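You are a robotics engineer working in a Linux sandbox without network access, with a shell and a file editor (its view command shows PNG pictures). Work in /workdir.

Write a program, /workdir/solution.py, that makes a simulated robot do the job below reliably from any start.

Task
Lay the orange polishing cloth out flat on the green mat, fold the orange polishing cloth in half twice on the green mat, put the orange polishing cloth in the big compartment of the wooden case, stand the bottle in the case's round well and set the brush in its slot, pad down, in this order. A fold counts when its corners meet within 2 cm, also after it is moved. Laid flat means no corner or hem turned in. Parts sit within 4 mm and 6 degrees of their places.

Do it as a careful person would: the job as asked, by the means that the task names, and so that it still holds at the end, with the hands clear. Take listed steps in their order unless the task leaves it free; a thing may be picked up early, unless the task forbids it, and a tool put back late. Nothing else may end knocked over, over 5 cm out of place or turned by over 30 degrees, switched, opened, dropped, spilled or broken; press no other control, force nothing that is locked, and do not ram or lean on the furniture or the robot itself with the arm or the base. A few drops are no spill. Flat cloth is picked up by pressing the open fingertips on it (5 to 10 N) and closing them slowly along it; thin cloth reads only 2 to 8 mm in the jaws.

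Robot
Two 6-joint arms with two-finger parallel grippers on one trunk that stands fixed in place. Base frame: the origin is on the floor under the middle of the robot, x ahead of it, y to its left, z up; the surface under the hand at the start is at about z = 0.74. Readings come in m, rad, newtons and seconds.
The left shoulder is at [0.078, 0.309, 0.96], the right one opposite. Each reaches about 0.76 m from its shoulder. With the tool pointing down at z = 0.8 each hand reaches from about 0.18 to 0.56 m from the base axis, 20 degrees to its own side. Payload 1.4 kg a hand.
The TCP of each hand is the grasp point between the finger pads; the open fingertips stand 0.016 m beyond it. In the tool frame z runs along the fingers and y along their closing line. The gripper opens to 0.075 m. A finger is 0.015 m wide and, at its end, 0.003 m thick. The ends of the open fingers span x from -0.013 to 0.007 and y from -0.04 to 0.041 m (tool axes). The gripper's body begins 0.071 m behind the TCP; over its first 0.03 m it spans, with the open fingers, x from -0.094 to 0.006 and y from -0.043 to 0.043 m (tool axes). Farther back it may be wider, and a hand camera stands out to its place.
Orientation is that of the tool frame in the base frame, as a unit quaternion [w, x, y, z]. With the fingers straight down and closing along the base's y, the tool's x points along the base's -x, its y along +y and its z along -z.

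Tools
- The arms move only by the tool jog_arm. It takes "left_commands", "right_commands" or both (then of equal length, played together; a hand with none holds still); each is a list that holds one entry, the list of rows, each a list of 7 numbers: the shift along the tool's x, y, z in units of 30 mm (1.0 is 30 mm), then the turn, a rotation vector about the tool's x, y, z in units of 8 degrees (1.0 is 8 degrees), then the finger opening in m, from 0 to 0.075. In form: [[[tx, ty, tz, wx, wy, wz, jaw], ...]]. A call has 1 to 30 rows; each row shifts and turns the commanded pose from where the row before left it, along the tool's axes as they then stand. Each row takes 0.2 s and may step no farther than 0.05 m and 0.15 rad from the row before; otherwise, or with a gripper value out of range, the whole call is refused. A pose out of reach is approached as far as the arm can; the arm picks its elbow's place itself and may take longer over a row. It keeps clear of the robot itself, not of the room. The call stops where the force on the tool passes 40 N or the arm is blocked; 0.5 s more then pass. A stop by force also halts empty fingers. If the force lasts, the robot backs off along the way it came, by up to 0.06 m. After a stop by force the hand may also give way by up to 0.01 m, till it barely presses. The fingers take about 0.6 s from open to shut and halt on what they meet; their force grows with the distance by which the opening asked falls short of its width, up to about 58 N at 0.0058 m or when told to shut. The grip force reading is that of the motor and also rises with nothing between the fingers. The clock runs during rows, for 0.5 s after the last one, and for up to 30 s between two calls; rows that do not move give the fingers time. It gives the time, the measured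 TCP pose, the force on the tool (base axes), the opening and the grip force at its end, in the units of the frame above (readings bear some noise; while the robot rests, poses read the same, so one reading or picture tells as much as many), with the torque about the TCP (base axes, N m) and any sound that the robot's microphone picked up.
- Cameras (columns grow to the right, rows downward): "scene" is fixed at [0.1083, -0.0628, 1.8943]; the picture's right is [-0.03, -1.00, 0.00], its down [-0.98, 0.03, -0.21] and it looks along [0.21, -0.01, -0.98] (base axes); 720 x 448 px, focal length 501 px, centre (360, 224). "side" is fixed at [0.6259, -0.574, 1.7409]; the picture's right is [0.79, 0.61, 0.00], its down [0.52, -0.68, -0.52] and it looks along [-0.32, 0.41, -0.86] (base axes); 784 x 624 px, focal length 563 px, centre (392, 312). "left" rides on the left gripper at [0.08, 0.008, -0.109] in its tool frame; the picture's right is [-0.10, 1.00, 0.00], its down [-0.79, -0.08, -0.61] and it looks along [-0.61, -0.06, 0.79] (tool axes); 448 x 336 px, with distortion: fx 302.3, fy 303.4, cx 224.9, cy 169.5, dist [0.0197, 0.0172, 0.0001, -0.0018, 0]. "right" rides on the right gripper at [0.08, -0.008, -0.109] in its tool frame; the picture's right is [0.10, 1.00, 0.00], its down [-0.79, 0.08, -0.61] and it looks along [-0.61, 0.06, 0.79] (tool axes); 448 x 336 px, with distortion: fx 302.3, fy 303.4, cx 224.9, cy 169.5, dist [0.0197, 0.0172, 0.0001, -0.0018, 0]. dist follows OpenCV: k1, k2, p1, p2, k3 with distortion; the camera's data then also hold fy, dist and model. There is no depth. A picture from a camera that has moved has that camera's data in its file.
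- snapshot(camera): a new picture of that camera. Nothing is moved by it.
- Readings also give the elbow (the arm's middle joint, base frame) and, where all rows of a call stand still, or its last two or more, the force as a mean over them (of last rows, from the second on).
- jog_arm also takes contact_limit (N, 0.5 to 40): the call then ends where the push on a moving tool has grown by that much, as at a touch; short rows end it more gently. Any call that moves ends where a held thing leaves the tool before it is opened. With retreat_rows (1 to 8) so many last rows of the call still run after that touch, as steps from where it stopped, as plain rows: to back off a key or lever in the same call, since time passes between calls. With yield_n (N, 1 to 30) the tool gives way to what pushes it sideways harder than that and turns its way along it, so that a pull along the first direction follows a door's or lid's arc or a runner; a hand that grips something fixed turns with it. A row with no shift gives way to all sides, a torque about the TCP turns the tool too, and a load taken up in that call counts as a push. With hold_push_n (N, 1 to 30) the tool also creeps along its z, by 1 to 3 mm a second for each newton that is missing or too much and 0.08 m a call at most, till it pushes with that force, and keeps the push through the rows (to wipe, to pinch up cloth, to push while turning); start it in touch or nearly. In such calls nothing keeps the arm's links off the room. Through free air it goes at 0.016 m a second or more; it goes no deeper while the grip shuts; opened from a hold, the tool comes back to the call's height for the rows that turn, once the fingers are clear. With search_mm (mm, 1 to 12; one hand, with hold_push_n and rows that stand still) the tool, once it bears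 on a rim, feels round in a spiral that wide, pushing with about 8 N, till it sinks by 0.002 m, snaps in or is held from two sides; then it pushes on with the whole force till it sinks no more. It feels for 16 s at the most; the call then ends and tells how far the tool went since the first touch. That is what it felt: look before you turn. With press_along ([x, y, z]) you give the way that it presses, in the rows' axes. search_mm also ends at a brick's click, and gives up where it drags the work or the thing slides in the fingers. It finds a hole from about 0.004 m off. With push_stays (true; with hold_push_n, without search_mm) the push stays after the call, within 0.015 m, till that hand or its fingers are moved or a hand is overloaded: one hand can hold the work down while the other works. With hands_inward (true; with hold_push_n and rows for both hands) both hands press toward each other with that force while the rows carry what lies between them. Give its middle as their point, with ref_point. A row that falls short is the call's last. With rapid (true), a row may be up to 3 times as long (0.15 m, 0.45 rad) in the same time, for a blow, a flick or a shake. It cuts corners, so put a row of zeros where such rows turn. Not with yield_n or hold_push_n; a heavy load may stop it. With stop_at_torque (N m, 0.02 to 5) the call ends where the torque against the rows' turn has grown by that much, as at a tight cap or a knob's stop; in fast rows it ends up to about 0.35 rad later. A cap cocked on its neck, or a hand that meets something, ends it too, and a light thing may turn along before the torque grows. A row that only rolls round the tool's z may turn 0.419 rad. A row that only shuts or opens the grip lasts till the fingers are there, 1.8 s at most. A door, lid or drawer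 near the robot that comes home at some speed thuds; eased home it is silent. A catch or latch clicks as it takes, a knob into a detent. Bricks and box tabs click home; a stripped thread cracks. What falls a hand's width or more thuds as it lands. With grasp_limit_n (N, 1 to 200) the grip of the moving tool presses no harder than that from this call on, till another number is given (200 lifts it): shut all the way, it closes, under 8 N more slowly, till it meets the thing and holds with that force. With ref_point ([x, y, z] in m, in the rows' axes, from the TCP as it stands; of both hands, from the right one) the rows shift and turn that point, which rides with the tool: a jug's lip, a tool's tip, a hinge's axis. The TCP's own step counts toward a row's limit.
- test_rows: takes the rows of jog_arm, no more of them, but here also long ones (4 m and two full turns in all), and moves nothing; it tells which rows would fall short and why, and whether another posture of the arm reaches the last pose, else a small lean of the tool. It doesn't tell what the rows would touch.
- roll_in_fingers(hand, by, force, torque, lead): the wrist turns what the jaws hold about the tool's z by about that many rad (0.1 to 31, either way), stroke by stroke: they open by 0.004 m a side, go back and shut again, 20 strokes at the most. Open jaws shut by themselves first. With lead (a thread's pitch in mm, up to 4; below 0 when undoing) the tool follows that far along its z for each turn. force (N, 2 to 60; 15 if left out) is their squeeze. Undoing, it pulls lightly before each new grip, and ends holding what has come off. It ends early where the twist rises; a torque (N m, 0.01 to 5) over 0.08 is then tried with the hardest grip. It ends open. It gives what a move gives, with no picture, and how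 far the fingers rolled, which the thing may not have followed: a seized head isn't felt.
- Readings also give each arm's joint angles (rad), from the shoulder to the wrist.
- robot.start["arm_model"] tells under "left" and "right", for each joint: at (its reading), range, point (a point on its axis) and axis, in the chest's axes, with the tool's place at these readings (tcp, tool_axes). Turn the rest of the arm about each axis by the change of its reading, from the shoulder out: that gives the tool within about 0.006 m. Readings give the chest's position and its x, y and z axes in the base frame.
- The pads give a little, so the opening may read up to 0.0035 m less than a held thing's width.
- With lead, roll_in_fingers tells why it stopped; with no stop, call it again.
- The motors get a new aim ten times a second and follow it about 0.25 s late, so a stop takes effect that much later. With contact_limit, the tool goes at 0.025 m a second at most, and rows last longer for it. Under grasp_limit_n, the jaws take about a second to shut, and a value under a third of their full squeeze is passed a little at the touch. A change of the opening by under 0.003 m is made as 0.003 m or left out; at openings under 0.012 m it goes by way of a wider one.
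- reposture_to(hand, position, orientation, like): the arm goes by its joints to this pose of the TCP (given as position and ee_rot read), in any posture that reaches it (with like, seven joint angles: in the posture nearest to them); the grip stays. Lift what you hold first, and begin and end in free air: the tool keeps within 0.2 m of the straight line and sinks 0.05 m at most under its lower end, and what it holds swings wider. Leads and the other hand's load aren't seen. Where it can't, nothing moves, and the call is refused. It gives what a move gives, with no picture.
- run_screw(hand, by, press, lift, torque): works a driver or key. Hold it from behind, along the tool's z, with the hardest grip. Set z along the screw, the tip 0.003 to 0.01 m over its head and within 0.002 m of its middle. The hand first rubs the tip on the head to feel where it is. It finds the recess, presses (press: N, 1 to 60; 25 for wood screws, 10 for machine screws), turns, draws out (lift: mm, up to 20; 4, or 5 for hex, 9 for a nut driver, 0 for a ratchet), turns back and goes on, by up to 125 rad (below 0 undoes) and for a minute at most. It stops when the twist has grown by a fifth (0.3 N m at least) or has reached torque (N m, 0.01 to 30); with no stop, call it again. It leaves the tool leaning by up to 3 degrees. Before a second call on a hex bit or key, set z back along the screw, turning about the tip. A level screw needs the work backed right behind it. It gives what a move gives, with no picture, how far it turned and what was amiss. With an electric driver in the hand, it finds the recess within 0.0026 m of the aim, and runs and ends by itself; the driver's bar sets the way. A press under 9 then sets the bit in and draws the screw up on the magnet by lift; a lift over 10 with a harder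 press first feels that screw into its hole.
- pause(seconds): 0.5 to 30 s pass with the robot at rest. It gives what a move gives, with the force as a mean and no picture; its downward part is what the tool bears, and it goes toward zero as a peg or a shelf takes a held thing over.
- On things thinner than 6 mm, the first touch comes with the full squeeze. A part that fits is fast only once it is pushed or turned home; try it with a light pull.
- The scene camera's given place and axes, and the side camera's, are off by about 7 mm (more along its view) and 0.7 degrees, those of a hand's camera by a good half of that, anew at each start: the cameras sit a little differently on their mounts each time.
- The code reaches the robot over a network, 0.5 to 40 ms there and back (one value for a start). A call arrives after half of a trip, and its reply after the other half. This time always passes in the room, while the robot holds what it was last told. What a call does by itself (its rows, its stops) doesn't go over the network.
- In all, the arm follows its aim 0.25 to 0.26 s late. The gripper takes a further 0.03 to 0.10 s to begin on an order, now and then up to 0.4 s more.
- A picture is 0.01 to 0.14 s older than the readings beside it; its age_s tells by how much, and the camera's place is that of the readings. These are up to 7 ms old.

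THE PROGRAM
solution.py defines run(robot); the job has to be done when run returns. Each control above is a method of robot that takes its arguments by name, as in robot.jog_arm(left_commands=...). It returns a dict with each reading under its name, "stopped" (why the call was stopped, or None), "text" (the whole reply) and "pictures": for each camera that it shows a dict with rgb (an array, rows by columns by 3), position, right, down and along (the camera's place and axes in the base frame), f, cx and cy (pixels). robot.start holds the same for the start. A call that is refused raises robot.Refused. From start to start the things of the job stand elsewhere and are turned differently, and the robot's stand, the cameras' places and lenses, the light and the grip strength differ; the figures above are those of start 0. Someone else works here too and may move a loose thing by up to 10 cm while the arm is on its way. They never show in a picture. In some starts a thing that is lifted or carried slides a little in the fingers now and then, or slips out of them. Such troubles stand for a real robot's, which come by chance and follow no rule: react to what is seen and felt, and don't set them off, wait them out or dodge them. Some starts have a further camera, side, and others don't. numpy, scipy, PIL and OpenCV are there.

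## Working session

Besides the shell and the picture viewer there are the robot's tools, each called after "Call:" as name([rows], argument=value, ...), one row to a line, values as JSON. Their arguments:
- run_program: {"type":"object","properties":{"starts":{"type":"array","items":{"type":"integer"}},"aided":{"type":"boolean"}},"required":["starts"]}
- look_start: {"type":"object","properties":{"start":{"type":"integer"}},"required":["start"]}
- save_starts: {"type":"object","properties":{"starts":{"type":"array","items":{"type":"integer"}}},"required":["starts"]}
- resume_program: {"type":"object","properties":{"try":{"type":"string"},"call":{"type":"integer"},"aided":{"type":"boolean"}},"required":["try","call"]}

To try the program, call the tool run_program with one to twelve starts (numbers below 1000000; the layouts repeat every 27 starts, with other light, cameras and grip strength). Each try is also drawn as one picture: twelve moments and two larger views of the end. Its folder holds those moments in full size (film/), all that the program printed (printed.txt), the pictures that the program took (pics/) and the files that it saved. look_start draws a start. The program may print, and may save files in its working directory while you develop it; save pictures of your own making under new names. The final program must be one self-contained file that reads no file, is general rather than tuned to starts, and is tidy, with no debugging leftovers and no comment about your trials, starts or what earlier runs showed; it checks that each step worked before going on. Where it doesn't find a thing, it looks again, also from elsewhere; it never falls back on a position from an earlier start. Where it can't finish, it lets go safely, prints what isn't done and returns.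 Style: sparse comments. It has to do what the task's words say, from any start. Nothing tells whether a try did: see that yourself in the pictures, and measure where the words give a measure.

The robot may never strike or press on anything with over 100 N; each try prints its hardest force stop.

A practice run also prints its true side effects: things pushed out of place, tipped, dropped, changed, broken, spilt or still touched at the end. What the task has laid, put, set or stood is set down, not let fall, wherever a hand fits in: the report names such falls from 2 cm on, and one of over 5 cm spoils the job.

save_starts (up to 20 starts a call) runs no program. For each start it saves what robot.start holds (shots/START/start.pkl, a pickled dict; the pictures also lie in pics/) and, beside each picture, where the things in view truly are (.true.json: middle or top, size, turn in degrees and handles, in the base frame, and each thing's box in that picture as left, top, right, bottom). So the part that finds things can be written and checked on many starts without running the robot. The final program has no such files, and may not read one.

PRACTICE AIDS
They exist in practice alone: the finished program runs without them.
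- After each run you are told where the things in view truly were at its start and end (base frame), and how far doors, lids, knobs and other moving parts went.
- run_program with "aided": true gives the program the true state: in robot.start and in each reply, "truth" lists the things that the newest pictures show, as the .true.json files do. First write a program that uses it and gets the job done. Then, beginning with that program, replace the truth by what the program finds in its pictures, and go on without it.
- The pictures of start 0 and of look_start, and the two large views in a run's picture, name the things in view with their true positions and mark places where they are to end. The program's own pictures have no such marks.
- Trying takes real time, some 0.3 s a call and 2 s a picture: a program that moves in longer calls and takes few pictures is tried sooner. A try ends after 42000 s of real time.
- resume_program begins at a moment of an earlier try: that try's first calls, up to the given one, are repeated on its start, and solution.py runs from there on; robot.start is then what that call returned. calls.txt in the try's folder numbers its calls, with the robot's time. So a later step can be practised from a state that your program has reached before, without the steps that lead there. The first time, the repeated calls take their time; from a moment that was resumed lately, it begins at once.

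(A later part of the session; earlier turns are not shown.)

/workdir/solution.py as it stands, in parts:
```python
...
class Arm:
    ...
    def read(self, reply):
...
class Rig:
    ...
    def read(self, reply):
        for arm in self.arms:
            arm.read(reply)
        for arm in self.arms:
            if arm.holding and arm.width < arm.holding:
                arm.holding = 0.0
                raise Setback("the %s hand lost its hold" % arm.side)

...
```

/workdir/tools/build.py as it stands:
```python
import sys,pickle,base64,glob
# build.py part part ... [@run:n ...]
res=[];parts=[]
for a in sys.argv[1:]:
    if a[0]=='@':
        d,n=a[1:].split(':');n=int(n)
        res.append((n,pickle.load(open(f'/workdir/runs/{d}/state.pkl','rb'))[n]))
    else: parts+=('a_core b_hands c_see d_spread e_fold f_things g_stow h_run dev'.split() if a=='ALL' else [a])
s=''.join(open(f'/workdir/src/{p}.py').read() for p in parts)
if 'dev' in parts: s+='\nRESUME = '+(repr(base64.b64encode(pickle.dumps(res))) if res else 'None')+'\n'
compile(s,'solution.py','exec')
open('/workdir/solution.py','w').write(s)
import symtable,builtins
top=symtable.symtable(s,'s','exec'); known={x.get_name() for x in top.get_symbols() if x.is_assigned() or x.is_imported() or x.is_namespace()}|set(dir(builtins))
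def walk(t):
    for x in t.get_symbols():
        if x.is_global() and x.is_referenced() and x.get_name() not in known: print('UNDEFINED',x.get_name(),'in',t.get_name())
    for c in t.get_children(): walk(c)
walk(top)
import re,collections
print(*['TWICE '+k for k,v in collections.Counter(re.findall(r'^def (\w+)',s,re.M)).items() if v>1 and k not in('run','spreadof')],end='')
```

```bash
cd /workdir && cat src/e_fold.py && cat src/exp73.py
```

```text
# ---------------------------------------------------------------- folding and packing the cloth

FOUR_LAYERS = 0.002
BRINK = (-0.04, 0.07), (-0.015, 0.04), (0.03, 0.028)
G1, E1, I1, P1, G2, E2, P2, D2 = 0.046, 0.019, 0.02, 6.0, 0.046, 0.019, 9.0, 0.0  # DEV
TURN, SY = 0.8, -0.05  # DEV
BEND2, RUN2, TRAIL2, HB2 = 0.08, 0.02, 0.1, 0.035  # DEV
TRIAL = False  # DEV
GP, LE2, LE3 = 0.036, 0.7, 0.7  # DEV


def unmoved(view, shape):
    """Whether a hand's camera still finds the cloth where the survey did."""
    cloth, bare = (view.sample(mask, shape.grid.points(0.004)) > 0.5 for mask in cloth_pixels(view))
    depth = shape.depth()
    steep = np.linalg.norm(shape.grid.xy - view.pos[:2], axis=-1) < 1.6 * (view.pos[2] - TABLE)
    wrong = steep & bare & (depth > 0.012) | largest(steep & cloth) & (depth < -0.015) & (depth > -0.035)
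    if wrong.sum() * shape.grid.step ** 2 > 1e-4: print('   unmoved', int(wrong.sum() * shape.grid.step ** 2 * 1e6)); _moved.append((view.__dict__, shape.mask, shape.grid.origin)); pickle.dump(_moved, open('moved.pkl', 'wb'))  # DEV
    return wrong.sum() * shape.grid.step ** 2 < 0.0005


def halved(rig, places):
    """Raises the ridge a little and tells whether the cloth then reaches equally far on both sides of each hand."""
    rig.move({arm: tipped(xy, 0.03, R) for arm, (xy, R) in places.items()}, speed=0.08, rest=1)
    spans = []
    for arm in places:
        view, grip, yaw = rig.look(arm), tip(arm)[:2], facing(arm.pose[1])
        for side in (1, -1):
            points = np.array([[at(grip + t * way(yaw) + s * way(yaw + side * np.pi / 2), 0.002)
                                for s in np.arange(0.07, 0.135, 0.001)] for t in np.arange(0, 0.025, 0.003)])
            spans.append(0.07 + 0.001 * np.median(view.sample(cloth_pixels(view)[0], points).sum(1)))
        keep(rig, 'tent', [view]); c = (own(rig)[:, :2] - grip) @ rot([0, 0, yaw])[:2, :2]; c = c[c[:, 0] < 0.1]; c = c[np.argsort(-c[:, 1])]; print('  [%d] tent' % rig.robot.n, arm.side[0], mm(spans[-2:]), 'true', mm(c[:, 1]), mm(c[:, 0]), 'w', mm(arm.width * 10))  # DEV
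    return np.ptp(spans) < 0.012


def fold_once(rig, shape):
    """Both hands lift the cloth by its middle line and draw it over the table's edge, one half on the other."""
    mat, places = rig.mat, {}
    corners = shape.box()[0]
    hems = {side: (corners[1, side] + corners[-1, side]) / 2 for side in (1, -1)}
    centre, across = (hems[1] + hems[-1]) / 2, unit(hems[1] - hems[-1])
    yaw = heading(across) - np.pi / 2
    for arm in rig.arms:
        xy = rim(shape, centre, arm.sign * across) - arm.sign * I1 * across
        R = pinch_tool(rig, arm, xy, yaw - arm.sign * np.pi / 2, 0.1, 0.25, rig.home(rig.other(arm)), [0])
        if R is None:
            near = {arm: corners[-1, arm.sign] + 0.014 * np.array([1, -arm.sign]) for arm in rig.arms}
            stroke(rig, {arm: (xy, xy + [-0.022, 0.004]) for arm, xy in near.items()})
            raise Setback("the cloth was out of reach")
        print('   TOOL %s %.2f %.2f' % (arm.side, facing(R) - yaw, np.arccos(-R[2, 2])))  # DEV
        places[arm] = xy, R
    must(hover(rig, places, G1) and all(unmoved(rig.look(arm), shape) for arm in places), "the cloth has been moved")
    if not (pinch(rig, places, G1, P1, ease=E1) and halved(rig, places)) or TRIAL:
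        iron(rig, places)
        raise Setback("the pinch missed the middle")
    say(rig, 'pinched1')  # DEV
    span, middle = between(rig), (tip(rig.left) + tip(rig.right))[:2] / 2

    def go(*path, **options):
        must(rig.move({arm: [nearest(rig, arm, xy + arm.sign * span / 2 * way(course + np.pi / 2), height,
                                     rot([0, 0, course - yaw]) @ R) for xy, height, course in path]
                       for arm, (_, R) in places.items()}, **options))

    def along(x, *path, **options):
        go(*[(mat.point(x + s, lane(rig)), height, mat.yaw) for s, height in path], **options)

    crease = np.clip(mat.local([0.48, 0])[0], -0.02, 0.1) - 0.015
    go((middle, 0.06, yaw), (middle, 0.14, yaw), speed=0.1)
    along(rig.edge, *[(s, 0.14) for s in np.linspace(0.12, -0.045, 5)], rest=2)
    shot(rig, 'side' if 'side' in rig.fixed else 'scene', 'g'); say(rig, 'hang1')  # DEV
    along(rig.edge, *BRINK, (crease - rig.edge - 0.02, 0.022), (crease - rig.edge, 0.008), speed=0.12, rest=1)
    shot(rig, rig.right, 'g'); say(rig, 'down1')  # DEV
    rig.left.holding = rig.right.holding = 0.0
    along(crease, (0.012, 0.008), speed=0.06, jaw=0.02, rest=2)
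    along(crease, (0.045, 0.01), speed=0.06, jaw=OPEN)
    shot(rig, rig.right, 'g')  # DEV
    along(crease, (0.055, 0.05), speed=0.08)


def rim(shape, centre, outward):
    """The middle of the outline's side that faces this way."""
    d = shape.ring - centre
    far = (d @ outward)[(np.abs(cross(d, outward)) < 0.03) & (d @ outward > 0.03)]
    must(len(far), "the cloth has been moved")
    return centre + np.median(far) * outward


def wedge(rig, shape, centre, yaw, stack):
    """One finger of the left hand bears on the folded cloth while the other wedges under its crease, which runs along
    `yaw` to the left of the centre. Unlike a pinch, this takes all layers."""
    arm, gap, outward = rig.left, GP, way(yaw + np.pi / 2)
    inner = centre + 0.035 * outward

    def closing(width, tilt, rise=0.0):
        lean = np.arcsin(min(stack / (width + 0.003), 0.55))
        R, toe = tool(yaw, tilt, -lean), np.array([min(0.005, 0.04 * tilt - 0.003), -width / 2, TIP])
        return (at(inner, min(stack, np.sin(lean) * (width + 0.003)) + rise) - R @ toe, R), toe

    def bearing(width, push):
        pose, toe = closing(width, tilt)
        return arm.pressing(pose, push, toe)

    tilt = max(np.arange(0, 0.65, 0.05), key=lambda t: min(0.12, *(arm.margin(closing(w, t)[0]) for w in (gap, 0.006))))
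    must(arm.margin(closing(gap, tilt)[0]) > 0.03, "the cloth is out of reach")
    must(hover(rig, {arm: (inner, tool(yaw, tilt))}, gap))
    view = rig.look(arm)
    must(unmoved(view, shape), "the cloth has been moved")
    inner = rim(Shape([view], Grid(inner, 0.06, 0.0005), height=stack), centre, outward) - (gap - 0.008) * outward
    must(rig.move({arm: [closing(gap, tilt, rise)[0] for rise in (0.04, 0.006)]}, speed=0.1))
    rig.send({arm: [(bearing(gap, push), gap) for push in (0, 2.5, 5, 5)]
              + [(bearing(width, 5), width) for width in np.arange(gap - 0.004, 0.011, -0.004)]
              + [(bearing(0.006, 5), 0)] * 2})
    shot(rig, arm, 'f'); say(rig, 'shut tilt %.2f' % tilt)  # DEV
    if not (clasps(arm) and arm.width > FOUR_LAYERS):
        arm.holding = 0.0
        rig.send({arm: [(bearing(width, 2.5), width) for width in np.linspace(0.006, gap, 5)]})
        rig.move({arm: closing(gap, tilt, 0.03)[0]}, speed=0.1)
        raise Setback("the left hand did not get under all layers")
    return inner, tilt


def fold_twice(rig, shape):
    """The right hand gathers both layers of the strip at its middle and lays half on half."""
    arm = rig.right
    centre, yaw, _ = shape.misfit(STRIP)
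    xy = centre + D2 * way(yaw)
    R = pinch_tool(rig, arm, xy, yaw, 0.1, flips=[0])
    must(R is not None, "the cloth is out of reach")
    places = {arm: (xy, R)}
    must(hover(rig, places, G2) and unmoved(rig.look(arm), shape), "the cloth has been moved")
    c0 = own(rig); order = np.lexsort((c0[:, 2], c0[:, 1] > centre[1]))  # DEV
    pinch(rig, places, G2, P2, ease=E2)
    shot(rig, arm, 'f'); checkpoint(rig); print('  [%d] shut2 tilt %.2f' % (rig.robot.n, np.arccos(-R[2, 2])), str(mm((own(rig) - c0)[order, :2].T[::-1])).replace(' ', ''), 'w', mm(arm.width * 10))  # DEV
    if not FOUR_LAYERS < arm.width < 0.005:
        iron(rig, places, OPEN, push=5)
        raise Setback("the pinch did not take both layers")
    lay_square(rig, yaw, np.arccos(min(1, -R[2, 2])))


def lead(rig, arm, origin, yaw, tilt, path, speed=0.1, rest=0):
    """Takes a hand, a crease along `yaw` in its jaws, through (shift to the left, height, lean)."""
    poses = [nearest(rig, arm, origin + s * way(yaw + np.pi / 2), height, tool(yaw, tilt, lean))
             for s, height, lean in path]
    must(rig.move({arm: poses}, speed=speed, rest=rest))


def lay_square(rig, yaw, tilt):
    mat, arm = rig.mat, rig.right

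    def go(*path, **options):
        must(rig.move({arm: [nearest(rig, arm, xy, height, tool(course + np.pi / 2, tilt, lean))
                             for xy, height, course, lean in path]}, **options))

    last = mat.yaw + TURN
    crease = mat.point(-0.05, np.clip(SY - mat.centre[1], -0.07, 0.08)) + 0.05 * way(last)
    pivot = crease - (0.11 + RUN2) * way(last) + BEND2 * way(last + np.pi / 2)
    brink = mat.point(rig.edge, mat.local(pivot)[1] - BEND2)
    go(*[(tip(arm), height, yaw - np.pi / 2, 0) for height in (0.08, 0.14)], speed=0.1)
    go(*[(w[:2], 0.14, w[2], 0) for w in np.linspace([*tip(arm)[:2], yaw - np.pi / 2],
                                                     [*(brink - 0.045 * way(mat.yaw)), mat.yaw], 9)[1:]], rest=2)
    shot(rig, arm, 'f'); say(rig, 'hang2')  # DEV
    go(*[(brink + s * way(mat.yaw), height, mat.yaw, 0.5) for s, height in BRINK],
       *[(pivot + BEND2 * way(course - np.pi / 2) + TRAIL2 * way(course), HB2, course, LE2)
         for course in np.linspace(mat.yaw, last, 7)],
       (crease, 0.016, last, LE2), speed=0.1, rest=1)
    shot(rig, arm, 'f'); say(rig, 'down2')  # DEV
    unclasp(rig, [arm], 0.022)
    go((crease + 0.03 * way(last), 0.018, last, LE2), (crease + 0.04 * way(last), 0.06, last, 0.3), speed=0.08)


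def pack(rig, shape):
    """The cloth hangs flat from the upright hand; its tail is drawn over the bay's wall to keep all layers taut."""
    centre, yaw, _ = shape.misfit(SQUARE)
    yaw = rig.mat.yaw + TURN + wrap(yaw - rig.mat.yaw - TURN, np.pi / 2) - np.pi / 2
    crease, tilt = wedge(rig, shape, centre, yaw, 0.006)
    lead(rig, rig.left, crease, yaw, tilt, [(-0.005, 0.03, -0.3), (-0.03, 0.08, 0), (-0.06, 0.125, 0), (-0.06, 0.17, 0)])
    bay, yaw = rig.case.point(BAY), heading(rig.case.R[:, 1]) - np.pi / 2
    lead(rig, rig.left, bay, yaw, tilt, [(0.11, 0.17, 0), (0.11, 0.13, 0)], speed=0.15, rest=2)
    shot(rig, rig.left, 'h'); checkpoint(rig)  # DEV
    lead(rig, rig.left, bay, yaw, tilt, [(0.075, 0.105, 0.1), (0.03, 0.075, 0.4), (-0.005, 0.05, 0.7), (-0.03, 0.03, LE3),
                               (-0.046, 0.022, LE3)], rest=1)
    unclasp(rig, [rig.left], 0.018)
    lead(rig, rig.left, bay, yaw, tilt, [(-0.058, 0.03, LE3), (-0.078, 0.052, LE3), (-0.078, 0.1, 0.5)], speed=0.08)


def on_case(rig):
    """The cloth in or on the case, whose wood is of its hue but darker."""
    rig.left.jaw = OPEN
    view = inspect(rig, rig.left, at(rig.case.point(BAY), FLOOR), 0.24)
    keep(rig, 'bay', [view])  # DEV
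    return Shape([view], Grid(rig.case.point((0, 0)), 0.24, 0.001), height=FLOOR + 0.004, dimmest=-0.55)


def is_packed(rig):
    shape = on_case(rig)
    if shape.area > 0.001: print('   bay', spreadof(rig), mm(shape.misfit(SQUARE)[2]), mm(np.ptp(shape.ring, axis=0)), mm(np.abs([rig.case.local(xy) - BAY for xy in shape.ring]).max(0)))  # DEV
    return shape.fits(SQUARE, 0.014) and max(np.abs(rig.case.local(xy) - BAY).max() for xy in shape.ring) < 0.083


def fetch(rig):
    """Takes hold of the cloth if it lies in the case or on top of it."""
    arm = rig.left
    for _ in range(3):
        rig.park()
        on_table = survey(rig).area
        shape = on_case(rig)
        in_bay = np.abs((shape.grid.xy - rig.case.point(BAY)) @ rig.case.R[:2, :2]).max(-1) < 0.045
        if shape.area > 0.001 and shape.depth()[in_bay].max() > 0.02:
            spot = shape.deepest(in_bay), FLOOR
        elif shape.area > 0.001 and on_table < 0.003 and shape.depth().max() > 0.015:
            spot = shape.deepest(), RIM
        else:
            return False
        if take_top(rig, [arm], *spot):
            return True
        release(rig, [arm])
    return False


def advance(rig, step, shape, size):
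    """Tries the step, and again if the cloth is left as it was; returns the outline that comes of it."""
    for _ in range(3):
        try:
            step(rig, shape)
            done = True
        except Setback as setback:
            print('  setback', step.__name__, setback)  # DEV
            must(not any(arm.holding for arm in rig.arms), setback)
            done = False
        release(rig, rig.arms)
        shape = survey(rig)
        say(rig, step.__name__ + ' %s' % (mm([shape.misfit(z)[2] for z in (FLAT, STRIP, SQUARE)]) if shape.area > 0.001 else None))  # DEV
        if shape.area > 0.001: print('   spread', spreadof(rig), 'extents', mm(cv2.minAreaRect(shape.ring.astype(np.float32))[1]), 'yaw %.2f' % shape.misfit(size)[1])  # DEV
        if done and size != SQUARE and shape.area > 0.001: keep(rig, 'c1' if size == FLAT else 'c2', [inspect(rig, rig.right, at(shape.centre), 0.2 if size == FLAT else 0.14)]); rig.park()  # DEV
        if done or not shape.fits(size, 0.012):
            break
    return shape


def fold_and_pack(rig):
    for attempt in range(10):
        try:
            shape = advance(rig, fold_once, spread(rig, attempt > 0), FLAT)
            must(shape.fits(STRIP, 0.011), "the first fold is askew")
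            shape = advance(rig, fold_twice, shape, STRIP)
            must(shape.fits(SQUARE, 0.011), "the second fold is askew")
            locate_case(rig)
            advance(rig, pack, shape, SQUARE)
            must(is_packed(rig), "the cloth does not lie folded in the case")
            return
        except Setback as setback:
            print("Spreading the cloth anew:", setback)
        if not any(arm.holding for arm in rig.arms):
            fetch(rig)
    raise Failed("the cloth would not stay folded")
def smooth(rig, centre, yaw):
    along = way(yaw + np.pi / 2)
    def pose(arm, s, h): return nearest(rig, arm, centre + 0.015 * way(yaw) + arm.sign * s * along, h, tool(yaw - arm.sign * np.pi / 2, np.interp(s, (0.05, 0.11), (0.6, 0.3))))
    s0, s1, push = 0.075, 0.108, 3
    must(rig.swing({b: pose(b, s0 + 0.03, 0.06) for b in rig.arms}, jaw=OPEN))
    must(rig.move({b: pose(b, s0, 0.012) for b in rig.arms}, speed=0.12))
    must(rig.send({b: [(b.pressing(pose(b, s0, 0), f), OPEN) for f in np.linspace(0, push, 3)] + [(b.pressing(pose(b, s, 0), push), OPEN) for s in np.linspace(s0, s1, 6)] for b in rig.arms}))
    must(rig.move({b: [pose(b, s1 + 0.003, 0.012), pose(b, s1 + 0.03, 0.06)] for b in rig.arms}, speed=0.12))
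    rig.park()

def trial(rig, name, steps, last=False):
    shape = survey(rig); a = rig.right
    centre, yaw, mis = shape.misfit(STRIP)
    crease = rim(shape, centre, way(yaw))
    c0 = own(rig); order = np.lexsort((c0[:, 2], c0[:, 1] > centre[1]))
    print('V', name, 'misfit', mm(mis), str(mm((c0 - at(centre))[order, :2])).replace(' ', ''))
    if mis > 0.02: raise Failed('messy')
    for d, push, kind in steps:
        xy = crease - d * way(yaw); R = pinch_tool(rig, a, xy, yaw, 0.1, flips=[0]); places = {a: (xy, R)}
        rig.swing({a: tipped(xy, 0.04, R)}, jaw=G2)
        if kind == 'push':
            rig.move({a: tipped(xy, 0.01, R)}, speed=0.12)
            P = lambda f, h=0: a.pressing(tipped(xy, h, R), f)
            rig.send({a: [(P(f), G2) for f in np.linspace(0, push, 4)] + [(P(push), g) for g in np.linspace(G2, E2, 6)[1:]] + [(P(0, 0.002), E2)] * 2 + [(P(0, 0.02), E2 + 0.004), (P(0, 0.04), G2)]})
        else:
            pinch(rig, places, G2, push, ease=E2)
        if kind == 'lift':
            rig.move({a: [tipped(xy, 0.04, R), tipped(xy, 0.008, R)]}, speed=0.1)
            print('    w', mm(a.width * 10))
            unclasp(rig, [a], 0.03); rig.move({a: tipped(xy, 0.04, R)}, speed=0.12)
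        shot(rig, a, 'f'); checkpoint(rig)
        print('    [%d] %-5s' % (rig.robot.n, kind), str(mm((own(rig) - c0)[order, :2].T[::-1])).replace(' ', ''), 'top', mm(rig.robot.truth['orange polishing cloth']['top_z'] - TABLE), 'w', mm(a.width * 10))
    try: ok = halved(rig, places) and a.width > 0.002
    except Setback: ok = False
    if ok and last:
        lay_square(rig, yaw, np.arccos(min(1, -R[2, 2]))); release(rig, rig.arms); say(rig, 'SQUARE', True); print('SQ', spreadof(rig))
        return True
    iron(rig, places, push=4)
    smooth(rig, centre, yaw)

def main(robot):
    global LIMIT, TRIAL
    LIMIT = 760
    rig = begin(robot); locate_case(rig)
    shape = spread(rig, False)
    for k in range(6):
        TRIAL = k < 1
        try: fold_once(rig, shape); break
        except Setback as e: print('  setback', e)
        release(rig, rig.arms); shape = survey(rig); print('  flat', mm(shape.misfit(FLAT)[2]))
    release(rig, rig.arms)
    V = dict(a=[(0.055, 9, 'grip')], b=[(0.01, 7, 'push'), (0.055, 9, 'grip')], c=[(0.01, 7, 'lift'), (0.055, 5, 'grip')], d=[(0.03, 9, 'grip')],
             e=[(0.01, 7, 'push'), (0.033, 5, 'push'), (0.058, 5, 'grip')], g=[(0.04, 3, 'grip')], h=[(0.015, 7, 'push'), (0.05, 2, 'grip')])
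    names = list(V); k = int(rig.left.error[8] * 1e5) % len(names); names = names[k:] + names[:k]
    for i, n in enumerate(names + ['b', 'e', 'c']):
        if trial(rig, n, V[n], i >= len(names)): break
    advance(rig, pack, survey(rig), SQUARE)
    say(rig, 'PACKED %s %s' % (is_packed(rig), spreadof(rig)))
```

```bash
cd /workdir && python3 tools/build.py ALL exp73 && python3 -c "import ast;ast.parse(open('solution.py').read())" && wc solution.py
```

```text
  2211  13529 104996 solution.py
```

Call:
run_program(starts=[27,34,48,47,43,28,30,2,14,4,9,12], aided=true)

```text
start 27: the program ran to its end; ended at 631 s after 391 calls; force stops 0; side effects: none; picture: runs/166_start27/film.png
truly, at the start (base frame, m): orange polishing cloth middle [0.447, -0.444, 0.756], its own corners [[0.411, -0.342, 0.741], [0.452, -0.416, 0.741], [0.53, -0.51, 0.741], [0.487, -0.414, 0.741]], 26% lying open; green mat top [0.475, -0.155, 0.74], turned -90.0 degrees; big compartment of the wooden case top [0.435, 0.198, 0.75], turned -90.0 degrees; cleaner bottle middle [0.5, 0.435, 0.789], turned -43.0 degrees; record brush middle [0.399, 0.332, 0.76], turned -81.0 degrees; cleaning job tray middle [0.435, 0.21, 0.747], turned -90.0 degrees; wooden case middle [0.435, 0.168, 0.758], turned -90.0 degrees
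truly, at the end (base frame, m): orange polishing cloth middle [0.41, -0.082, 0.746], its own corners [[0.461, -0.168, 0.741], [0.416, -0.148, 0.741], [0.327, -0.146, 0.742], [0.328, -0.136, 0.743]], 34% lying open; green mat top [0.475, -0.155, 0.74], turned -90.0 degrees; big compartment of the wooden case top [0.435, 0.198, 0.75], turned -90.0 degrees; cleaner bottle middle [0.5, 0.435, 0.789], turned -43.0 degrees; record brush middle [0.399, 0.332, 0.76], turned -81.0 degrees; wooden case middle [0.435, 0.168, 0.758], turned -90.0 degrees; cleaning job tray middle [0.435, 0.21, 0.747], turned -90.0 degrees; channel one fader middle [0.434, -0.797, 0.789], slid to 0.0 (shut 0.0, open 0.07)
truly, parts that move: channel one fader slides from 0 (shut) to 70 (open) mm: 0 at the start, 0 to 0 on the way, 0 at the end; channel two fader slides from 0 (shut) to 70 (open) mm: 8 at the start, 8 to 8 on the way, 8 at the end; channel three fader slides from 0 (shut) to 70 (open) mm: 4 at the start, 4 to 4 on the way, 4 at the end; channel four fader slides from 0 (shut) to 70 (open) mm: 0 at the start, 0 to 0 on the way, 0 at the end

start 34: the program ran to its end; ended at 639 s after 365 calls; force stops 0; side effects: none; picture: runs/166_start34/film.png
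truly, at the start (base frame, m): orange polishing cloth middle [0.47, -0.497, 0.753], its own corners [[0.458, -0.385, 0.741], [0.485, -0.473, 0.741], [0.568, -0.554, 0.741], [0.371, -0.53, 0.741]], 36% lying open; green mat top [0.525, -0.155, 0.74], turned -90.0 degrees; big compartment of the wooden case top [0.485, 0.198, 0.75], turned -90.0 degrees; cleaner bottle middle [0.528, 0.438, 0.789], turned 37.0 degrees; record brush middle [0.449, 0.332, 0.76], turned -81.0 degrees; cleaning job tray middle [0.485, 0.21, 0.747], turned -90.0 degrees; wooden case middle [0.485, 0.168, 0.758], turned -90.0 degrees
truly, at the end (base frame, m): orange polishing cloth middle [0.485, 0.199, 0.753], its own corners [[0.566, 0.246, 0.751], [0.537, 0.265, 0.751], [0.538, 0.262, 0.752], [0.536, 0.265, 0.754]], 29% lying open; green mat top [0.525, -0.155, 0.74], turned -90.0 degrees; big compartment of the wooden case top [0.485, 0.198, 0.75], turned -90.0 degrees; cleaner bottle middle [0.528, 0.438, 0.789], turned 37.0 degrees; record brush middle [0.449, 0.332, 0.76], turned -81.0 degrees; wooden case middle [0.485, 0.168, 0.758], turned -90.0 degrees; cleaning job tray middle [0.485, 0.21, 0.747], turned -90.0 degrees
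truly, parts that move: channel one fader slides from 0 (shut) to 70 (open) mm: 0 at the start, 0 to 0 on the way, 0 at the end; channel two fader slides from 0 (shut) to 70 (open) mm: 8 at the start, 8 to 8 on the way, 8 at the end; channel three fader slides from 0 (shut) to 70 (open) mm: 4 at the start, 4 to 4 on the way, 4 at the end; channel four fader slides from 0 (shut) to 70 (open) mm: 0 at the start, 0 to 0 on the way, 0 at the end; channel five fader slides from 0 (shut) to 70 (open) mm: 8 at the start, 8 to 8 on the way, 8 at the end; channel six fader slides from 0 (shut) to 70 (open) mm: 4 at the start, 4 to 4 on the way, 4 at the end; effect fader slides from 0 (shut) to 70 (open) mm: 0 at the start, 0 to 0 on the way, 0 at the end; rack amplifier power switch turns from -13 (shut) to 13 (open) degrees: -13 at the start, -13 to -13 on the way, -13 at the end

start 48: the program ran to its end; ended at 576 s after 353 calls; force stops 0; side effects: none; picture: runs/166_start48/film.png
truly, at the start (base frame, m): orange polishing cloth middle [0.498, -0.327, 0.757], its own corners [[0.483, -0.223, 0.741], [0.485, -0.309, 0.741], [0.556, -0.415, 0.741], [0.536, -0.292, 0.741]], 26% lying open; green mat top [0.575, -0.055, 0.74], turned -90.0 degrees; big compartment of the wooden case top [0.535, 0.298, 0.75], turned -90.0 degrees; cleaner bottle middle [0.585, 0.518, 0.789], turned -89.0 degrees; record brush middle [0.499, 0.432, 0.76], turned -81.0 degrees; cleaning job tray middle [0.535, 0.31, 0.747], turned -90.0 degrees; wooden case middle [0.535, 0.268, 0.758], turned -90.0 degrees
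truly, at the end (base frame, m): orange polishing cloth middle [0.539, -0.041, 0.744], its own corners [[0.539, -0.126, 0.744], [0.509, -0.113, 0.741], [0.507, -0.121, 0.741], [0.505, -0.122, 0.748]], 29% lying open; green mat top [0.575, -0.055, 0.74], turned -90.0 degrees; big compartment of the wooden case top [0.535, 0.298, 0.75], turned -90.0 degrees; cleaner bottle middle [0.585, 0.518, 0.789], turned -89.0 degrees; record brush middle [0.499, 0.432, 0.76], turned -81.0 degrees; wooden case middle [0.535, 0.268, 0.758], turned -90.0 degrees; cleaning job tray middle [0.535, 0.31, 0.747], turned -90.0 degrees; channel one fader middle [0.534, -0.698, 0.789], slid to 0.0 (shut 0.0, open 0.07)
truly, parts that move: channel one fader slides from 0 (shut) to 70 (open) mm: 0 at the start, 0 to 0 on the way, 0 at the end; channel two fader slides from 0 (shut) to 70 (open) mm: 8 at the start, 8 to 8 on the way, 8 at the end; channel three fader slides from 0 (shut) to 70 (open) mm: 4 at the start, 4 to 4 on the way, 4 at the end; channel four fader slides from 0 (shut) to 70 (open) mm: 0 at the start, 0 to 0 on the way, 0 at the end; channel five fader slides from 0 (shut) to 70 (open) mm: 8 at the start, 8 to 8 on the way, 8 at the end; channel six fader slides from 0 (shut) to 70 (open) mm: 4 at the start, 4 to 4 on the way, 4 at the end

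start 47: the program ran to its end; ended at 628 s after 400 calls; force stops 2, the hardest at 41 N; side effects: none; picture: runs/166_start47/film.png
truly, at the start (base frame, m): orange polishing cloth middle [0.439, -0.395, 0.749], its own corners [[0.407, -0.28, 0.741], [0.433, -0.361, 0.741], [0.535, -0.442, 0.739], [0.401, -0.453, 0.716]], 21% lying open; green mat top [0.425, -0.005, 0.74], turned -90.0 degrees; big compartment of the wooden case top [0.385, 0.348, 0.75], turned -90.0 degrees; cleaner bottle middle [0.468, 0.571, 0.789], turned 158.0 degrees; record brush middle [0.349, 0.482, 0.76], turned -81.0 degrees; cleaning job tray middle [0.385, 0.36, 0.747], turned -90.0 degrees; wooden case middle [0.385, 0.318, 0.758], turned -90.0 degrees
truly, at the end (base frame, m): orange polishing cloth middle [0.392, 0.351, 0.755], its own corners [[0.451, 0.412, 0.751], [0.449, 0.412, 0.752], [0.468, 0.361, 0.773], [0.443, 0.414, 0.75]], 29% lying open; green mat top [0.425, -0.005, 0.74], turned -90.0 degrees; big compartment of the wooden case top [0.385, 0.348, 0.75], turned -90.0 degrees; cleaner bottle middle [0.468, 0.571, 0.789], turned 158.0 degrees; record brush middle [0.349, 0.482, 0.76], turned -81.0 degrees; wooden case middle [0.385, 0.318, 0.758], turned -90.0 degrees; cleaning job tray middle [0.385, 0.36, 0.747], turned -90.0 degrees; channel one fader middle [0.385, -0.647, 0.789], slid to 0.0 (shut 0.0, open 0.07); channel two fader middle [0.381, -0.678, 0.789], slid to 0.008 (shut 0.0, open 0.07); channel three fader middle [0.366, -0.705, 0.789], slid to 0.004 (shut 0.0, open 0.07); channel four fader middle [0.351, -0.731, 0.789], slid to 0.0 (shut 0.0, open 0.07); channel five fader middle [0.347, -0.762, 0.789], slid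 to 0.008 (shut 0.0, open 0.07)
truly, parts that move: channel one fader slides from 0 (shut) to 70 (open) mm: 0 at the start, 0 to 0 on the way, 0 at the end; channel two fader slides from 0 (shut) to 70 (open) mm: 8 at the start, 8 to 8 on the way, 8 at the end; channel three fader slides from 0 (shut) to 70 (open) mm: 4 at the start, 4 to 4 on the way, 4 at the end; channel four fader slides from 0 (shut) to 70 (open) mm: 0 at the start, 0 to 0 on the way, 0 at the end; channel six fader slides from 0 (shut) to 70 (open) mm: 4 at the start, 4 to 4 on the way, 4 at the end; effect fader slides from 0 (shut) to 70 (open) mm: 0 at the start, 0 to 0 on the way, 0 at the end; channel five fader slides from 0 (shut) to 70 (open) mm: 8 at the start, 8 to 8 on the way, 8 at the end

start 43: the program ran to its end; ended at 713 s after 435 calls; force stops 1, the hardest at 40 N; side effects: none; picture: runs/166_start43/film.png
truly, at the start (base frame, m): orange polishing cloth middle [0.426, -0.453, 0.755], its own corners [[0.398, -0.351, 0.741], [0.427, -0.417, 0.741], [0.521, -0.516, 0.741], [0.377, -0.472, 0.741]], 26% lying open; green mat top [0.425, -0.105, 0.74], turned -90.0 degrees; big compartment of the wooden case top [0.385, 0.248, 0.75], turned -90.0 degrees; cleaner bottle middle [0.449, 0.489, 0.789], turned -152.0 degrees; record brush middle [0.349, 0.382, 0.76], turned -81.0 degrees; cleaning job tray middle [0.385, 0.26, 0.747], turned -90.0 degrees; wooden case middle [0.385, 0.218, 0.758], turned -90.0 degrees
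truly, at the end (base frame, m): orange polishing cloth middle [0.387, 0.252, 0.754], its own corners [[0.445, 0.311, 0.751], [0.446, 0.303, 0.75], [0.447, 0.313, 0.752], [0.439, 0.318, 0.751]], 26% lying open; green mat top [0.425, -0.105, 0.74], turned -90.0 degrees; big compartment of the wooden case top [0.385, 0.248, 0.75], turned -90.0 degrees; cleaner bottle middle [0.449, 0.489, 0.789], turned -152.0 degrees; record brush middle [0.349, 0.382, 0.76], turned -81.0 degrees; wooden case middle [0.385, 0.218, 0.758], turned -90.0 degrees; cleaning job tray middle [0.385, 0.26, 0.747], turned -90.0 degrees; channel one fader middle [0.384, -0.747, 0.789], slid to 0.0 (shut 0.0, open 0.07); channel two fader middle [0.381, -0.778, 0.789], slid to 0.008 (shut 0.0, open 0.07); channel three fader middle [0.366, -0.805, 0.789], slid to 0.004 (shut 0.0, open 0.07)
truly, parts that move: channel one fader slides from 0 (shut) to 70 (open) mm: 0 at the start, 0 to 0 on the way, 0 at the end; channel two fader slides from 0 (shut) to 70 (open) mm: 8 at the start, 8 to 8 on the way, 8 at the end; channel three fader slides from 0 (shut) to 70 (open) mm: 4 at the start, 4 to 4 on the way, 4 at the end

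start 28: the program ran to its end; ended at 762 s after 422 calls; force stops 0; side effects: care cloth is still touched; picture: runs/166_start28/film.png
truly, at the start (base frame, m): orange polishing cloth middle [0.497, -0.466, 0.757], its own corners [[0.425, -0.378, 0.741], [0.483, -0.442, 0.741], [0.597, -0.46, 0.741], [0.466, -0.53, 0.741]], 27% lying open; green mat top [0.525, -0.155, 0.74], turned -90.0 degrees; big compartment of the wooden case top [0.485, 0.198, 0.75], turned -90.0 degrees; cleaner bottle middle [0.554, 0.421, 0.789], turned 162.0 degrees; record brush middle [0.449, 0.332, 0.76], turned -81.0 degrees; cleaning job tray middle [0.485, 0.21, 0.747], turned -90.0 degrees; wooden case middle [0.485, 0.168, 0.758], turned -90.0 degrees
truly, at the end (base frame, m): orange polishing cloth middle [0.386, -0.117, 0.932], its own corners [[0.364, -0.064, 0.835], [0.388, -0.253, 0.92], [0.43, -0.107, 0.885], [0.379, -0.01, 0.954]], 23% lying open; green mat top [0.525, -0.155, 0.74], turned -90.0 degrees; big compartment of the wooden case top [0.485, 0.198, 0.75], turned -90.0 degrees; cleaner bottle middle [0.554, 0.421, 0.789], turned 162.0 degrees; record brush middle [0.449, 0.332, 0.76], turned -81.0 degrees; wooden case middle [0.485, 0.168, 0.758], turned -90.0 degrees; cleaning job tray middle [0.485, 0.21, 0.747], turned -90.0 degrees
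truly, parts that move: channel one fader slides from 0 (shut) to 70 (open) mm: 0 at the start, 0 to 0 on the way, 0 at the end; channel two fader slides from 0 (shut) to 70 (open) mm: 8 at the start, 8 to 8 on the way, 8 at the end; channel three fader slides from 0 (shut) to 70 (open) mm: 4 at the start, 4 to 4 on the way, 4 at the end; channel four fader slides from 0 (shut) to 70 (open) mm: 0 at the start, 0 to 0 on the way, 0 at the end; channel five fader slides from 0 (shut) to 70 (open) mm: 8 at the start, 8 to 8 on the way, 8 at the end

start 30: the program ran to its end; ended at 772 s after 420 calls; force stops 0; side effects: care cloth is still touched; picture: runs/166_start30/film.png
truly, at the start (base frame, m): orange polishing cloth middle [0.541, -0.464, 0.759], its own corners [[0.508, -0.372, 0.741], [0.549, -0.44, 0.741], [0.622, -0.532, 0.741], [0.56, -0.426, 0.76]], 24% lying open; green mat top [0.525, -0.155, 0.74], turned -90.0 degrees; big compartment of the wooden case top [0.485, 0.198, 0.75], turned -90.0 degrees; cleaner bottle middle [0.576, 0.42, 0.789], turned 148.0 degrees; record brush middle [0.449, 0.332, 0.76], turned -81.0 degrees; cleaning job tray middle [0.485, 0.21, 0.747], turned -90.0 degrees; wooden case middle [0.485, 0.168, 0.758], turned -90.0 degrees
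truly, at the end (base frame, m): orange polishing cloth middle [0.492, -0.125, 0.743], its own corners [[0.413, 0.009, 0.74], [0.418, -0.223, 0.756], [0.605, -0.259, 0.741], [0.611, -0.011, 0.748]], 86% lying open; green mat top [0.525, -0.155, 0.74], turned -90.0 degrees; big compartment of the wooden case top [0.485, 0.198, 0.75], turned -90.0 degrees; cleaner bottle middle [0.576, 0.42, 0.789], turned 148.0 degrees; record brush middle [0.449, 0.332, 0.76], turned -81.0 degrees; wooden case middle [0.485, 0.168, 0.758], turned -90.0 degrees; cleaning job tray middle [0.485, 0.21, 0.747], turned -90.0 degrees
truly, parts that move: channel one fader slides from 0 (shut) to 70 (open) mm: 0 at the start, 0 to 0 on the way, 0 at the end; channel two fader slides from 0 (shut) to 70 (open) mm: 8 at the start, 8 to 8 on the way, 8 at the end; channel three fader slides from 0 (shut) to 70 (open) mm: 4 at the start, 4 to 4 on the way, 4 at the end; channel four fader slides from 0 (shut) to 70 (open) mm: 0 at the start, 0 to 0 on the way, 0 at the end; channel five fader slides from 0 (shut) to 70 (open) mm: 8 at the start, 8 to 8 on the way, 8 at the end; channel six fader slides from 0 (shut) to 70 (open) mm: 4 at the start, 4 to 4 on the way, 4 at the end

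start 2: the program ran to its end; ended at 742 s after 472 calls; force stops 0; side effects: none; picture: runs/166_start2/film.png
truly, at the start (base frame, m): orange polishing cloth middle [0.508, -0.236, 0.757], its own corners [[0.471, -0.146, 0.741], [0.516, -0.216, 0.741], [0.597, -0.288, 0.741], [0.5, -0.174, 0.776]], 23% lying open; green mat top [0.525, -0.005, 0.74], turned -90.0 degrees; big compartment of the wooden case top [0.485, 0.348, 0.75], turned -90.0 degrees; cleaner bottle middle [0.54, 0.547, 0.789], turned 124.0 degrees; record brush middle [0.449, 0.482, 0.76], turned -81.0 degrees; cleaning job tray middle [0.485, 0.36, 0.747], turned -90.0 degrees; wooden case middle [0.485, 0.318, 0.758], turned -90.0 degrees
truly, at the end (base frame, m): orange polishing cloth middle [0.493, -0.042, 0.744], its own corners [[0.494, -0.126, 0.742], [0.501, -0.127, 0.742], [0.481, -0.133, 0.741], [0.454, -0.108, 0.741]], 29% lying open; green mat top [0.525, -0.005, 0.74], turned -90.0 degrees; big compartment of the wooden case top [0.485, 0.348, 0.75], turned -90.0 degrees; cleaner bottle middle [0.54, 0.547, 0.789], turned 124.0 degrees; record brush middle [0.449, 0.482, 0.76], turned -81.0 degrees; wooden case middle [0.485, 0.318, 0.758], turned -90.0 degrees; cleaning job tray middle [0.485, 0.36, 0.747], turned -90.0 degrees; channel one fader middle [0.485, -0.647, 0.789], slid to 0.0 (shut 0.0, open 0.07); channel two fader middle [0.481, -0.678, 0.789], slid to 0.008 (shut 0.0, open 0.07); channel three fader middle [0.466, -0.704, 0.789], slid to 0.004 (shut 0.0, open 0.07); channel four fader middle [0.451, -0.731, 0.789], slid to 0.0 (shut 0.0, open 0.07); channel five fader middle [0.447, -0.762, 0.789], slid to 0.008 (shut 0.0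, open 0.07); channel six fader middle [0.432, -0.788, 0.789], slid to 0.004 (shut 0.0, open 0.07)
truly, parts that move: channel one fader slides from 0 (shut) to 70 (open) mm: 0 at the start, 0 to 0 on the way, 0 at the end; channel two fader slides from 0 (shut) to 70 (open) mm: 8 at the start, 8 to 8 on the way, 8 at the end; channel three fader slides from 0 (shut) to 70 (open) mm: 4 at the start, 4 to 4 on the way, 4 at the end; channel four fader slides from 0 (shut) to 70 (open) mm: 0 at the start, 0 to 0 on the way, 0 at the end; channel five fader slides from 0 (shut) to 70 (open) mm: 8 at the start, 8 to 8 on the way, 8 at the end; channel six fader slides from 0 (shut) to 70 (open) mm: 4 at the start, 4 to 4 on the way, 4 at the end

start 14: the program ran to its end; ended at 628 s after 367 calls; force stops 1, the hardest at 40 N; side effects: none; picture: runs/166_start14/film.png
truly, at the start (base frame, m): orange polishing cloth middle [0.465, -0.309, 0.757], its own corners [[0.476, -0.193, 0.741], [0.47, -0.289, 0.741], [0.515, -0.383, 0.744], [0.474, -0.254, 0.773]], 24% lying open; green mat top [0.525, -0.055, 0.74], turned -90.0 degrees; big compartment of the wooden case top [0.485, 0.298, 0.75], turned -90.0 degrees; cleaner bottle middle [0.523, 0.543, 0.789], turned -73.0 degrees; record brush middle [0.449, 0.432, 0.76], turned -81.0 degrees; cleaning job tray middle [0.485, 0.31, 0.747], turned -90.0 degrees; wooden case middle [0.485, 0.268, 0.758], turned -90.0 degrees
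truly, at the end (base frame, m): orange polishing cloth middle [0.486, 0.305, 0.755], its own corners [[0.554, 0.357, 0.751], [0.531, 0.372, 0.759], [0.535, 0.371, 0.755], [0.545, 0.362, 0.753]], 27% lying open; green mat top [0.525, -0.055, 0.74], turned -90.0 degrees; big compartment of the wooden case top [0.485, 0.298, 0.75], turned -90.0 degrees; cleaner bottle middle [0.523, 0.543, 0.789], turned -73.0 degrees; record brush middle [0.449, 0.432, 0.76], turned -81.0 degrees; wooden case middle [0.485, 0.268, 0.758], turned -90.0 degrees; cleaning job tray middle [0.485, 0.31, 0.747], turned -90.0 degrees; channel one fader middle [0.484, -0.698, 0.789], slid to 0.0 (shut 0.0, open 0.07); channel two fader middle [0.481, -0.728, 0.789], slid to 0.008 (shut 0.0, open 0.07); channel three fader middle [0.466, -0.755, 0.789], slid to 0.004 (shut 0.0, open 0.07); channel four fader middle [0.451, -0.781, 0.789], slid to 0.0 (shut 0.0, open 0.07)
truly, parts that move: channel one fader slides from 0 (shut) to 70 (open) mm: 0 at the start, 0 to 0 on the way, 0 at the end; channel two fader slides from 0 (shut) to 70 (open) mm: 8 at the start, 8 to 8 on the way, 8 at the end; channel three fader slides from 0 (shut) to 70 (open) mm: 4 at the start, 4 to 4 on the way, 4 at the end; channel four fader slides from 0 (shut) to 70 (open) mm: 0 at the start, 0 to 0 on the way, 0 at the end; channel five fader slides from 0 (shut) to 70 (open) mm: 8 at the start, 8 to 8 on the way, 8 at the end; channel six fader slides from 0 (shut) to 70 (open) mm: 4 at the start, 4 to 4 on the way, 4 at the end; effect fader slides from 0 (shut) to 70 (open) mm: 0 at the start, 0 to 0 on the way, 0 at the end

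start 4: the program ran to its end; ended at 755 s after 445 calls; force stops 0; side effects: none; picture: runs/166_start4/film.png
truly, at the start (base frame, m): orange polishing cloth middle [0.378, -0.489, 0.755], its own corners [[0.387, -0.373, 0.741], [0.389, -0.451, 0.741], [0.441, -0.556, 0.741], [0.405, -0.584, 0.741]], 24% lying open; green mat top [0.475, -0.155, 0.74], turned -90.0 degrees; big compartment of the wooden case top [0.435, 0.198, 0.75], turned -90.0 degrees; cleaner bottle middle [0.5, 0.448, 0.789], turned -172.0 degrees; record brush middle [0.399, 0.332, 0.76], turned -81.0 degrees; cleaning job tray middle [0.435, 0.21, 0.747], turned -90.0 degrees; wooden case middle [0.435, 0.168, 0.758], turned -90.0 degrees
truly, at the end (base frame, m): orange polishing cloth middle [0.428, 0.204, 0.755], its own corners [[0.503, 0.25, 0.754], [0.451, 0.273, 0.751], [0.488, 0.265, 0.752], [0.484, 0.271, 0.751]], 28% lying open; green mat top [0.475, -0.155, 0.74], turned -90.0 degrees; big compartment of the wooden case top [0.435, 0.198, 0.75], turned -90.0 degrees; cleaner bottle middle [0.5, 0.448, 0.789], turned -172.0 degrees; record brush middle [0.399, 0.332, 0.76], turned -81.0 degrees; wooden case middle [0.435, 0.168, 0.758], turned -90.0 degrees; cleaning job tray middle [0.435, 0.21, 0.747], turned -90.0 degrees
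truly, parts that move: channel one fader slides from 0 (shut) to 70 (open) mm: 0 at the start, 0 to 0 on the way, 0 at the end; channel two fader slides from 0 (shut) to 70 (open) mm: 8 at the start, 8 to 8 on the way, 8 at the end; channel three fader slides from 0 (shut) to 70 (open) mm: 4 at the start, 4 to 4 on the way, 4 at the end; channel four fader slides from 0 (shut) to 70 (open) mm: 0 at the start, 0 to 0 on the way, 0 at the end; channel five fader slides from 0 (shut) to 70 (open) mm: 8 at the start, 8 to 8 on the way, 8 at the end; channel six fader slides from 0 (shut) to 70 (open) mm: 4 at the start, 4 to 4 on the way, 4 at the end; effect fader slides from 0 (shut) to 70 (open) mm: 0 at the start, 0 to 0 on the way, 0 at the end; rack amplifier master knob turns from -135 (shut) to 135 (open) degrees: 60 at the start, 60 to 60 on the way, 60 at the end

start 9: the program ran to its end; ended at 761 s after 453 calls; force stops 0; side effects: none; picture: runs/166_start9/film.png
truly, at the start (base frame, m): orange polishing cloth middle [0.479, -0.374, 0.756], its own corners [[0.497, -0.263, 0.741], [0.505, -0.345, 0.741], [0.541, -0.465, 0.741], [0.406, -0.353, 0.741]], 30% lying open; green mat top [0.525, -0.105, 0.74], turned -90.0 degrees; big compartment of the wooden case top [0.485, 0.248, 0.75], turned -90.0 degrees; cleaner bottle middle [0.486, 0.496, 0.789], turned -94.0 degrees; record brush middle [0.449, 0.382, 0.76], turned -81.0 degrees; cleaning job tray middle [0.485, 0.26, 0.747], turned -90.0 degrees; wooden case middle [0.485, 0.218, 0.758], turned -90.0 degrees
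truly, at the end (base frame, m): orange polishing cloth middle [0.402, -0.104, 0.736], its own corners [[0.306, 0.017, 0.698], [0.333, -0.186, 0.668], [0.507, -0.229, 0.75], [0.467, -0.12, 0.752]], 57% lying open; green mat top [0.525, -0.105, 0.74], turned -90.0 degrees; big compartment of the wooden case top [0.485, 0.248, 0.75], turned -90.0 degrees; cleaner bottle middle [0.486, 0.496, 0.789], turned -94.0 degrees; record brush middle [0.449, 0.382, 0.76], turned -81.0 degrees; cleaning job tray middle [0.485, 0.26, 0.747], turned -90.0 degrees; wooden case middle [0.485, 0.218, 0.758], turned -90.0 degrees; channel one fader middle [0.484, -0.748, 0.789], slid to 0.0 (shut 0.0, open 0.07); channel two fader middle [0.481, -0.778, 0.789], slid to 0.008 (shut 0.0, open 0.07)
truly, parts that move: channel one fader slides from 0 (shut) to 70 (open) mm: 0 at the start, 0 to 0 on the way, 0 at the end; channel two fader slides from 0 (shut) to 70 (open) mm: 8 at the start, 8 to 8 on the way, 8 at the end; channel three fader slides from 0 (shut) to 70 (open) mm: 4 at the start, 4 to 4 on the way, 4 at the end

start 12: the program ran to its end; ended at 590 s after 366 calls; force stops 0; side effects: none; picture: runs/166_start12/film.png
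truly, at the start (base frame, m): orange polishing cloth middle [0.416, -0.271, 0.757], its own corners [[0.419, -0.165, 0.741], [0.415, -0.247, 0.741], [0.467, -0.361, 0.741], [0.456, -0.253, 0.741]], 25% lying open; green mat top [0.475, -0.005, 0.74], turned -90.0 degrees; big compartment of the wooden case top [0.435, 0.348, 0.75], turned -90.0 degrees; cleaner bottle middle [0.472, 0.583, 0.789], turned -25.0 degrees; record brush middle [0.399, 0.482, 0.76], turned -81.0 degrees; cleaning job tray middle [0.435, 0.36, 0.747], turned -90.0 degrees; wooden case middle [0.435, 0.318, 0.758], turned -90.0 degrees
truly, at the end (base frame, m): orange polishing cloth middle [0.435, 0.353, 0.754], its own corners [[0.487, 0.416, 0.751], [0.475, 0.421, 0.753], [0.497, 0.421, 0.751], [0.482, 0.417, 0.751]], 27% lying open; green mat top [0.475, -0.005, 0.74], turned -90.0 degrees; big compartment of the wooden case top [0.435, 0.348, 0.75], turned -90.0 degrees; cleaner bottle middle [0.472, 0.583, 0.789], turned -25.0 degrees; record brush middle [0.399, 0.482, 0.76], turned -81.0 degrees; wooden case middle [0.435, 0.318, 0.758], turned -90.0 degrees; cleaning job tray middle [0.435, 0.36, 0.747], turned -90.0 degrees; channel one fader middle [0.435, -0.647, 0.789], slid to 0.0 (shut 0.0, open 0.07); channel two fader middle [0.431, -0.678, 0.789], slid to 0.008 (shut 0.0, open 0.07); channel three fader middle [0.416, -0.705, 0.789], slid to 0.004 (shut 0.0, open 0.07); channel four fader middle [0.401, -0.731, 0.789], slid to 0.0 (shut 0.0, open 0.07); channel five fader middle [0.397, -0.762, 0.789], slid to 0.008 (shut 0.0, open 0.07); channel six fader middle [0.382, -0.788, 0.789], slid to 0.004 (shut 0.0, open 0.07)
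truly, parts that move: channel one fader slides from 0 (shut) to 70 (open) mm: 0 at the start, 0 to 0 on the way, 0 at the end; channel two fader slides from 0 (shut) to 70 (open) mm: 8 at the start, 8 to 8 on the way, 8 at the end; channel three fader slides from 0 (shut) to 70 (open) mm: 4 at the start, 4 to 4 on the way, 4 at the end; channel four fader slides from 0 (shut) to 70 (open) mm: 0 at the start, 0 to 0 on the way, 0 at the end; channel five fader slides from 0 (shut) to 70 (open) mm: 8 at the start, 8 to 8 on the way, 8 at the end; channel six fader slides from 0 (shut) to 70 (open) mm: 4 at the start, 4 to 4 on the way, 4 at the end; effect fader slides from 0 (shut) to 70 (open) mm: 0 at the start, 0 to 0 on the way, 0 at the end
```

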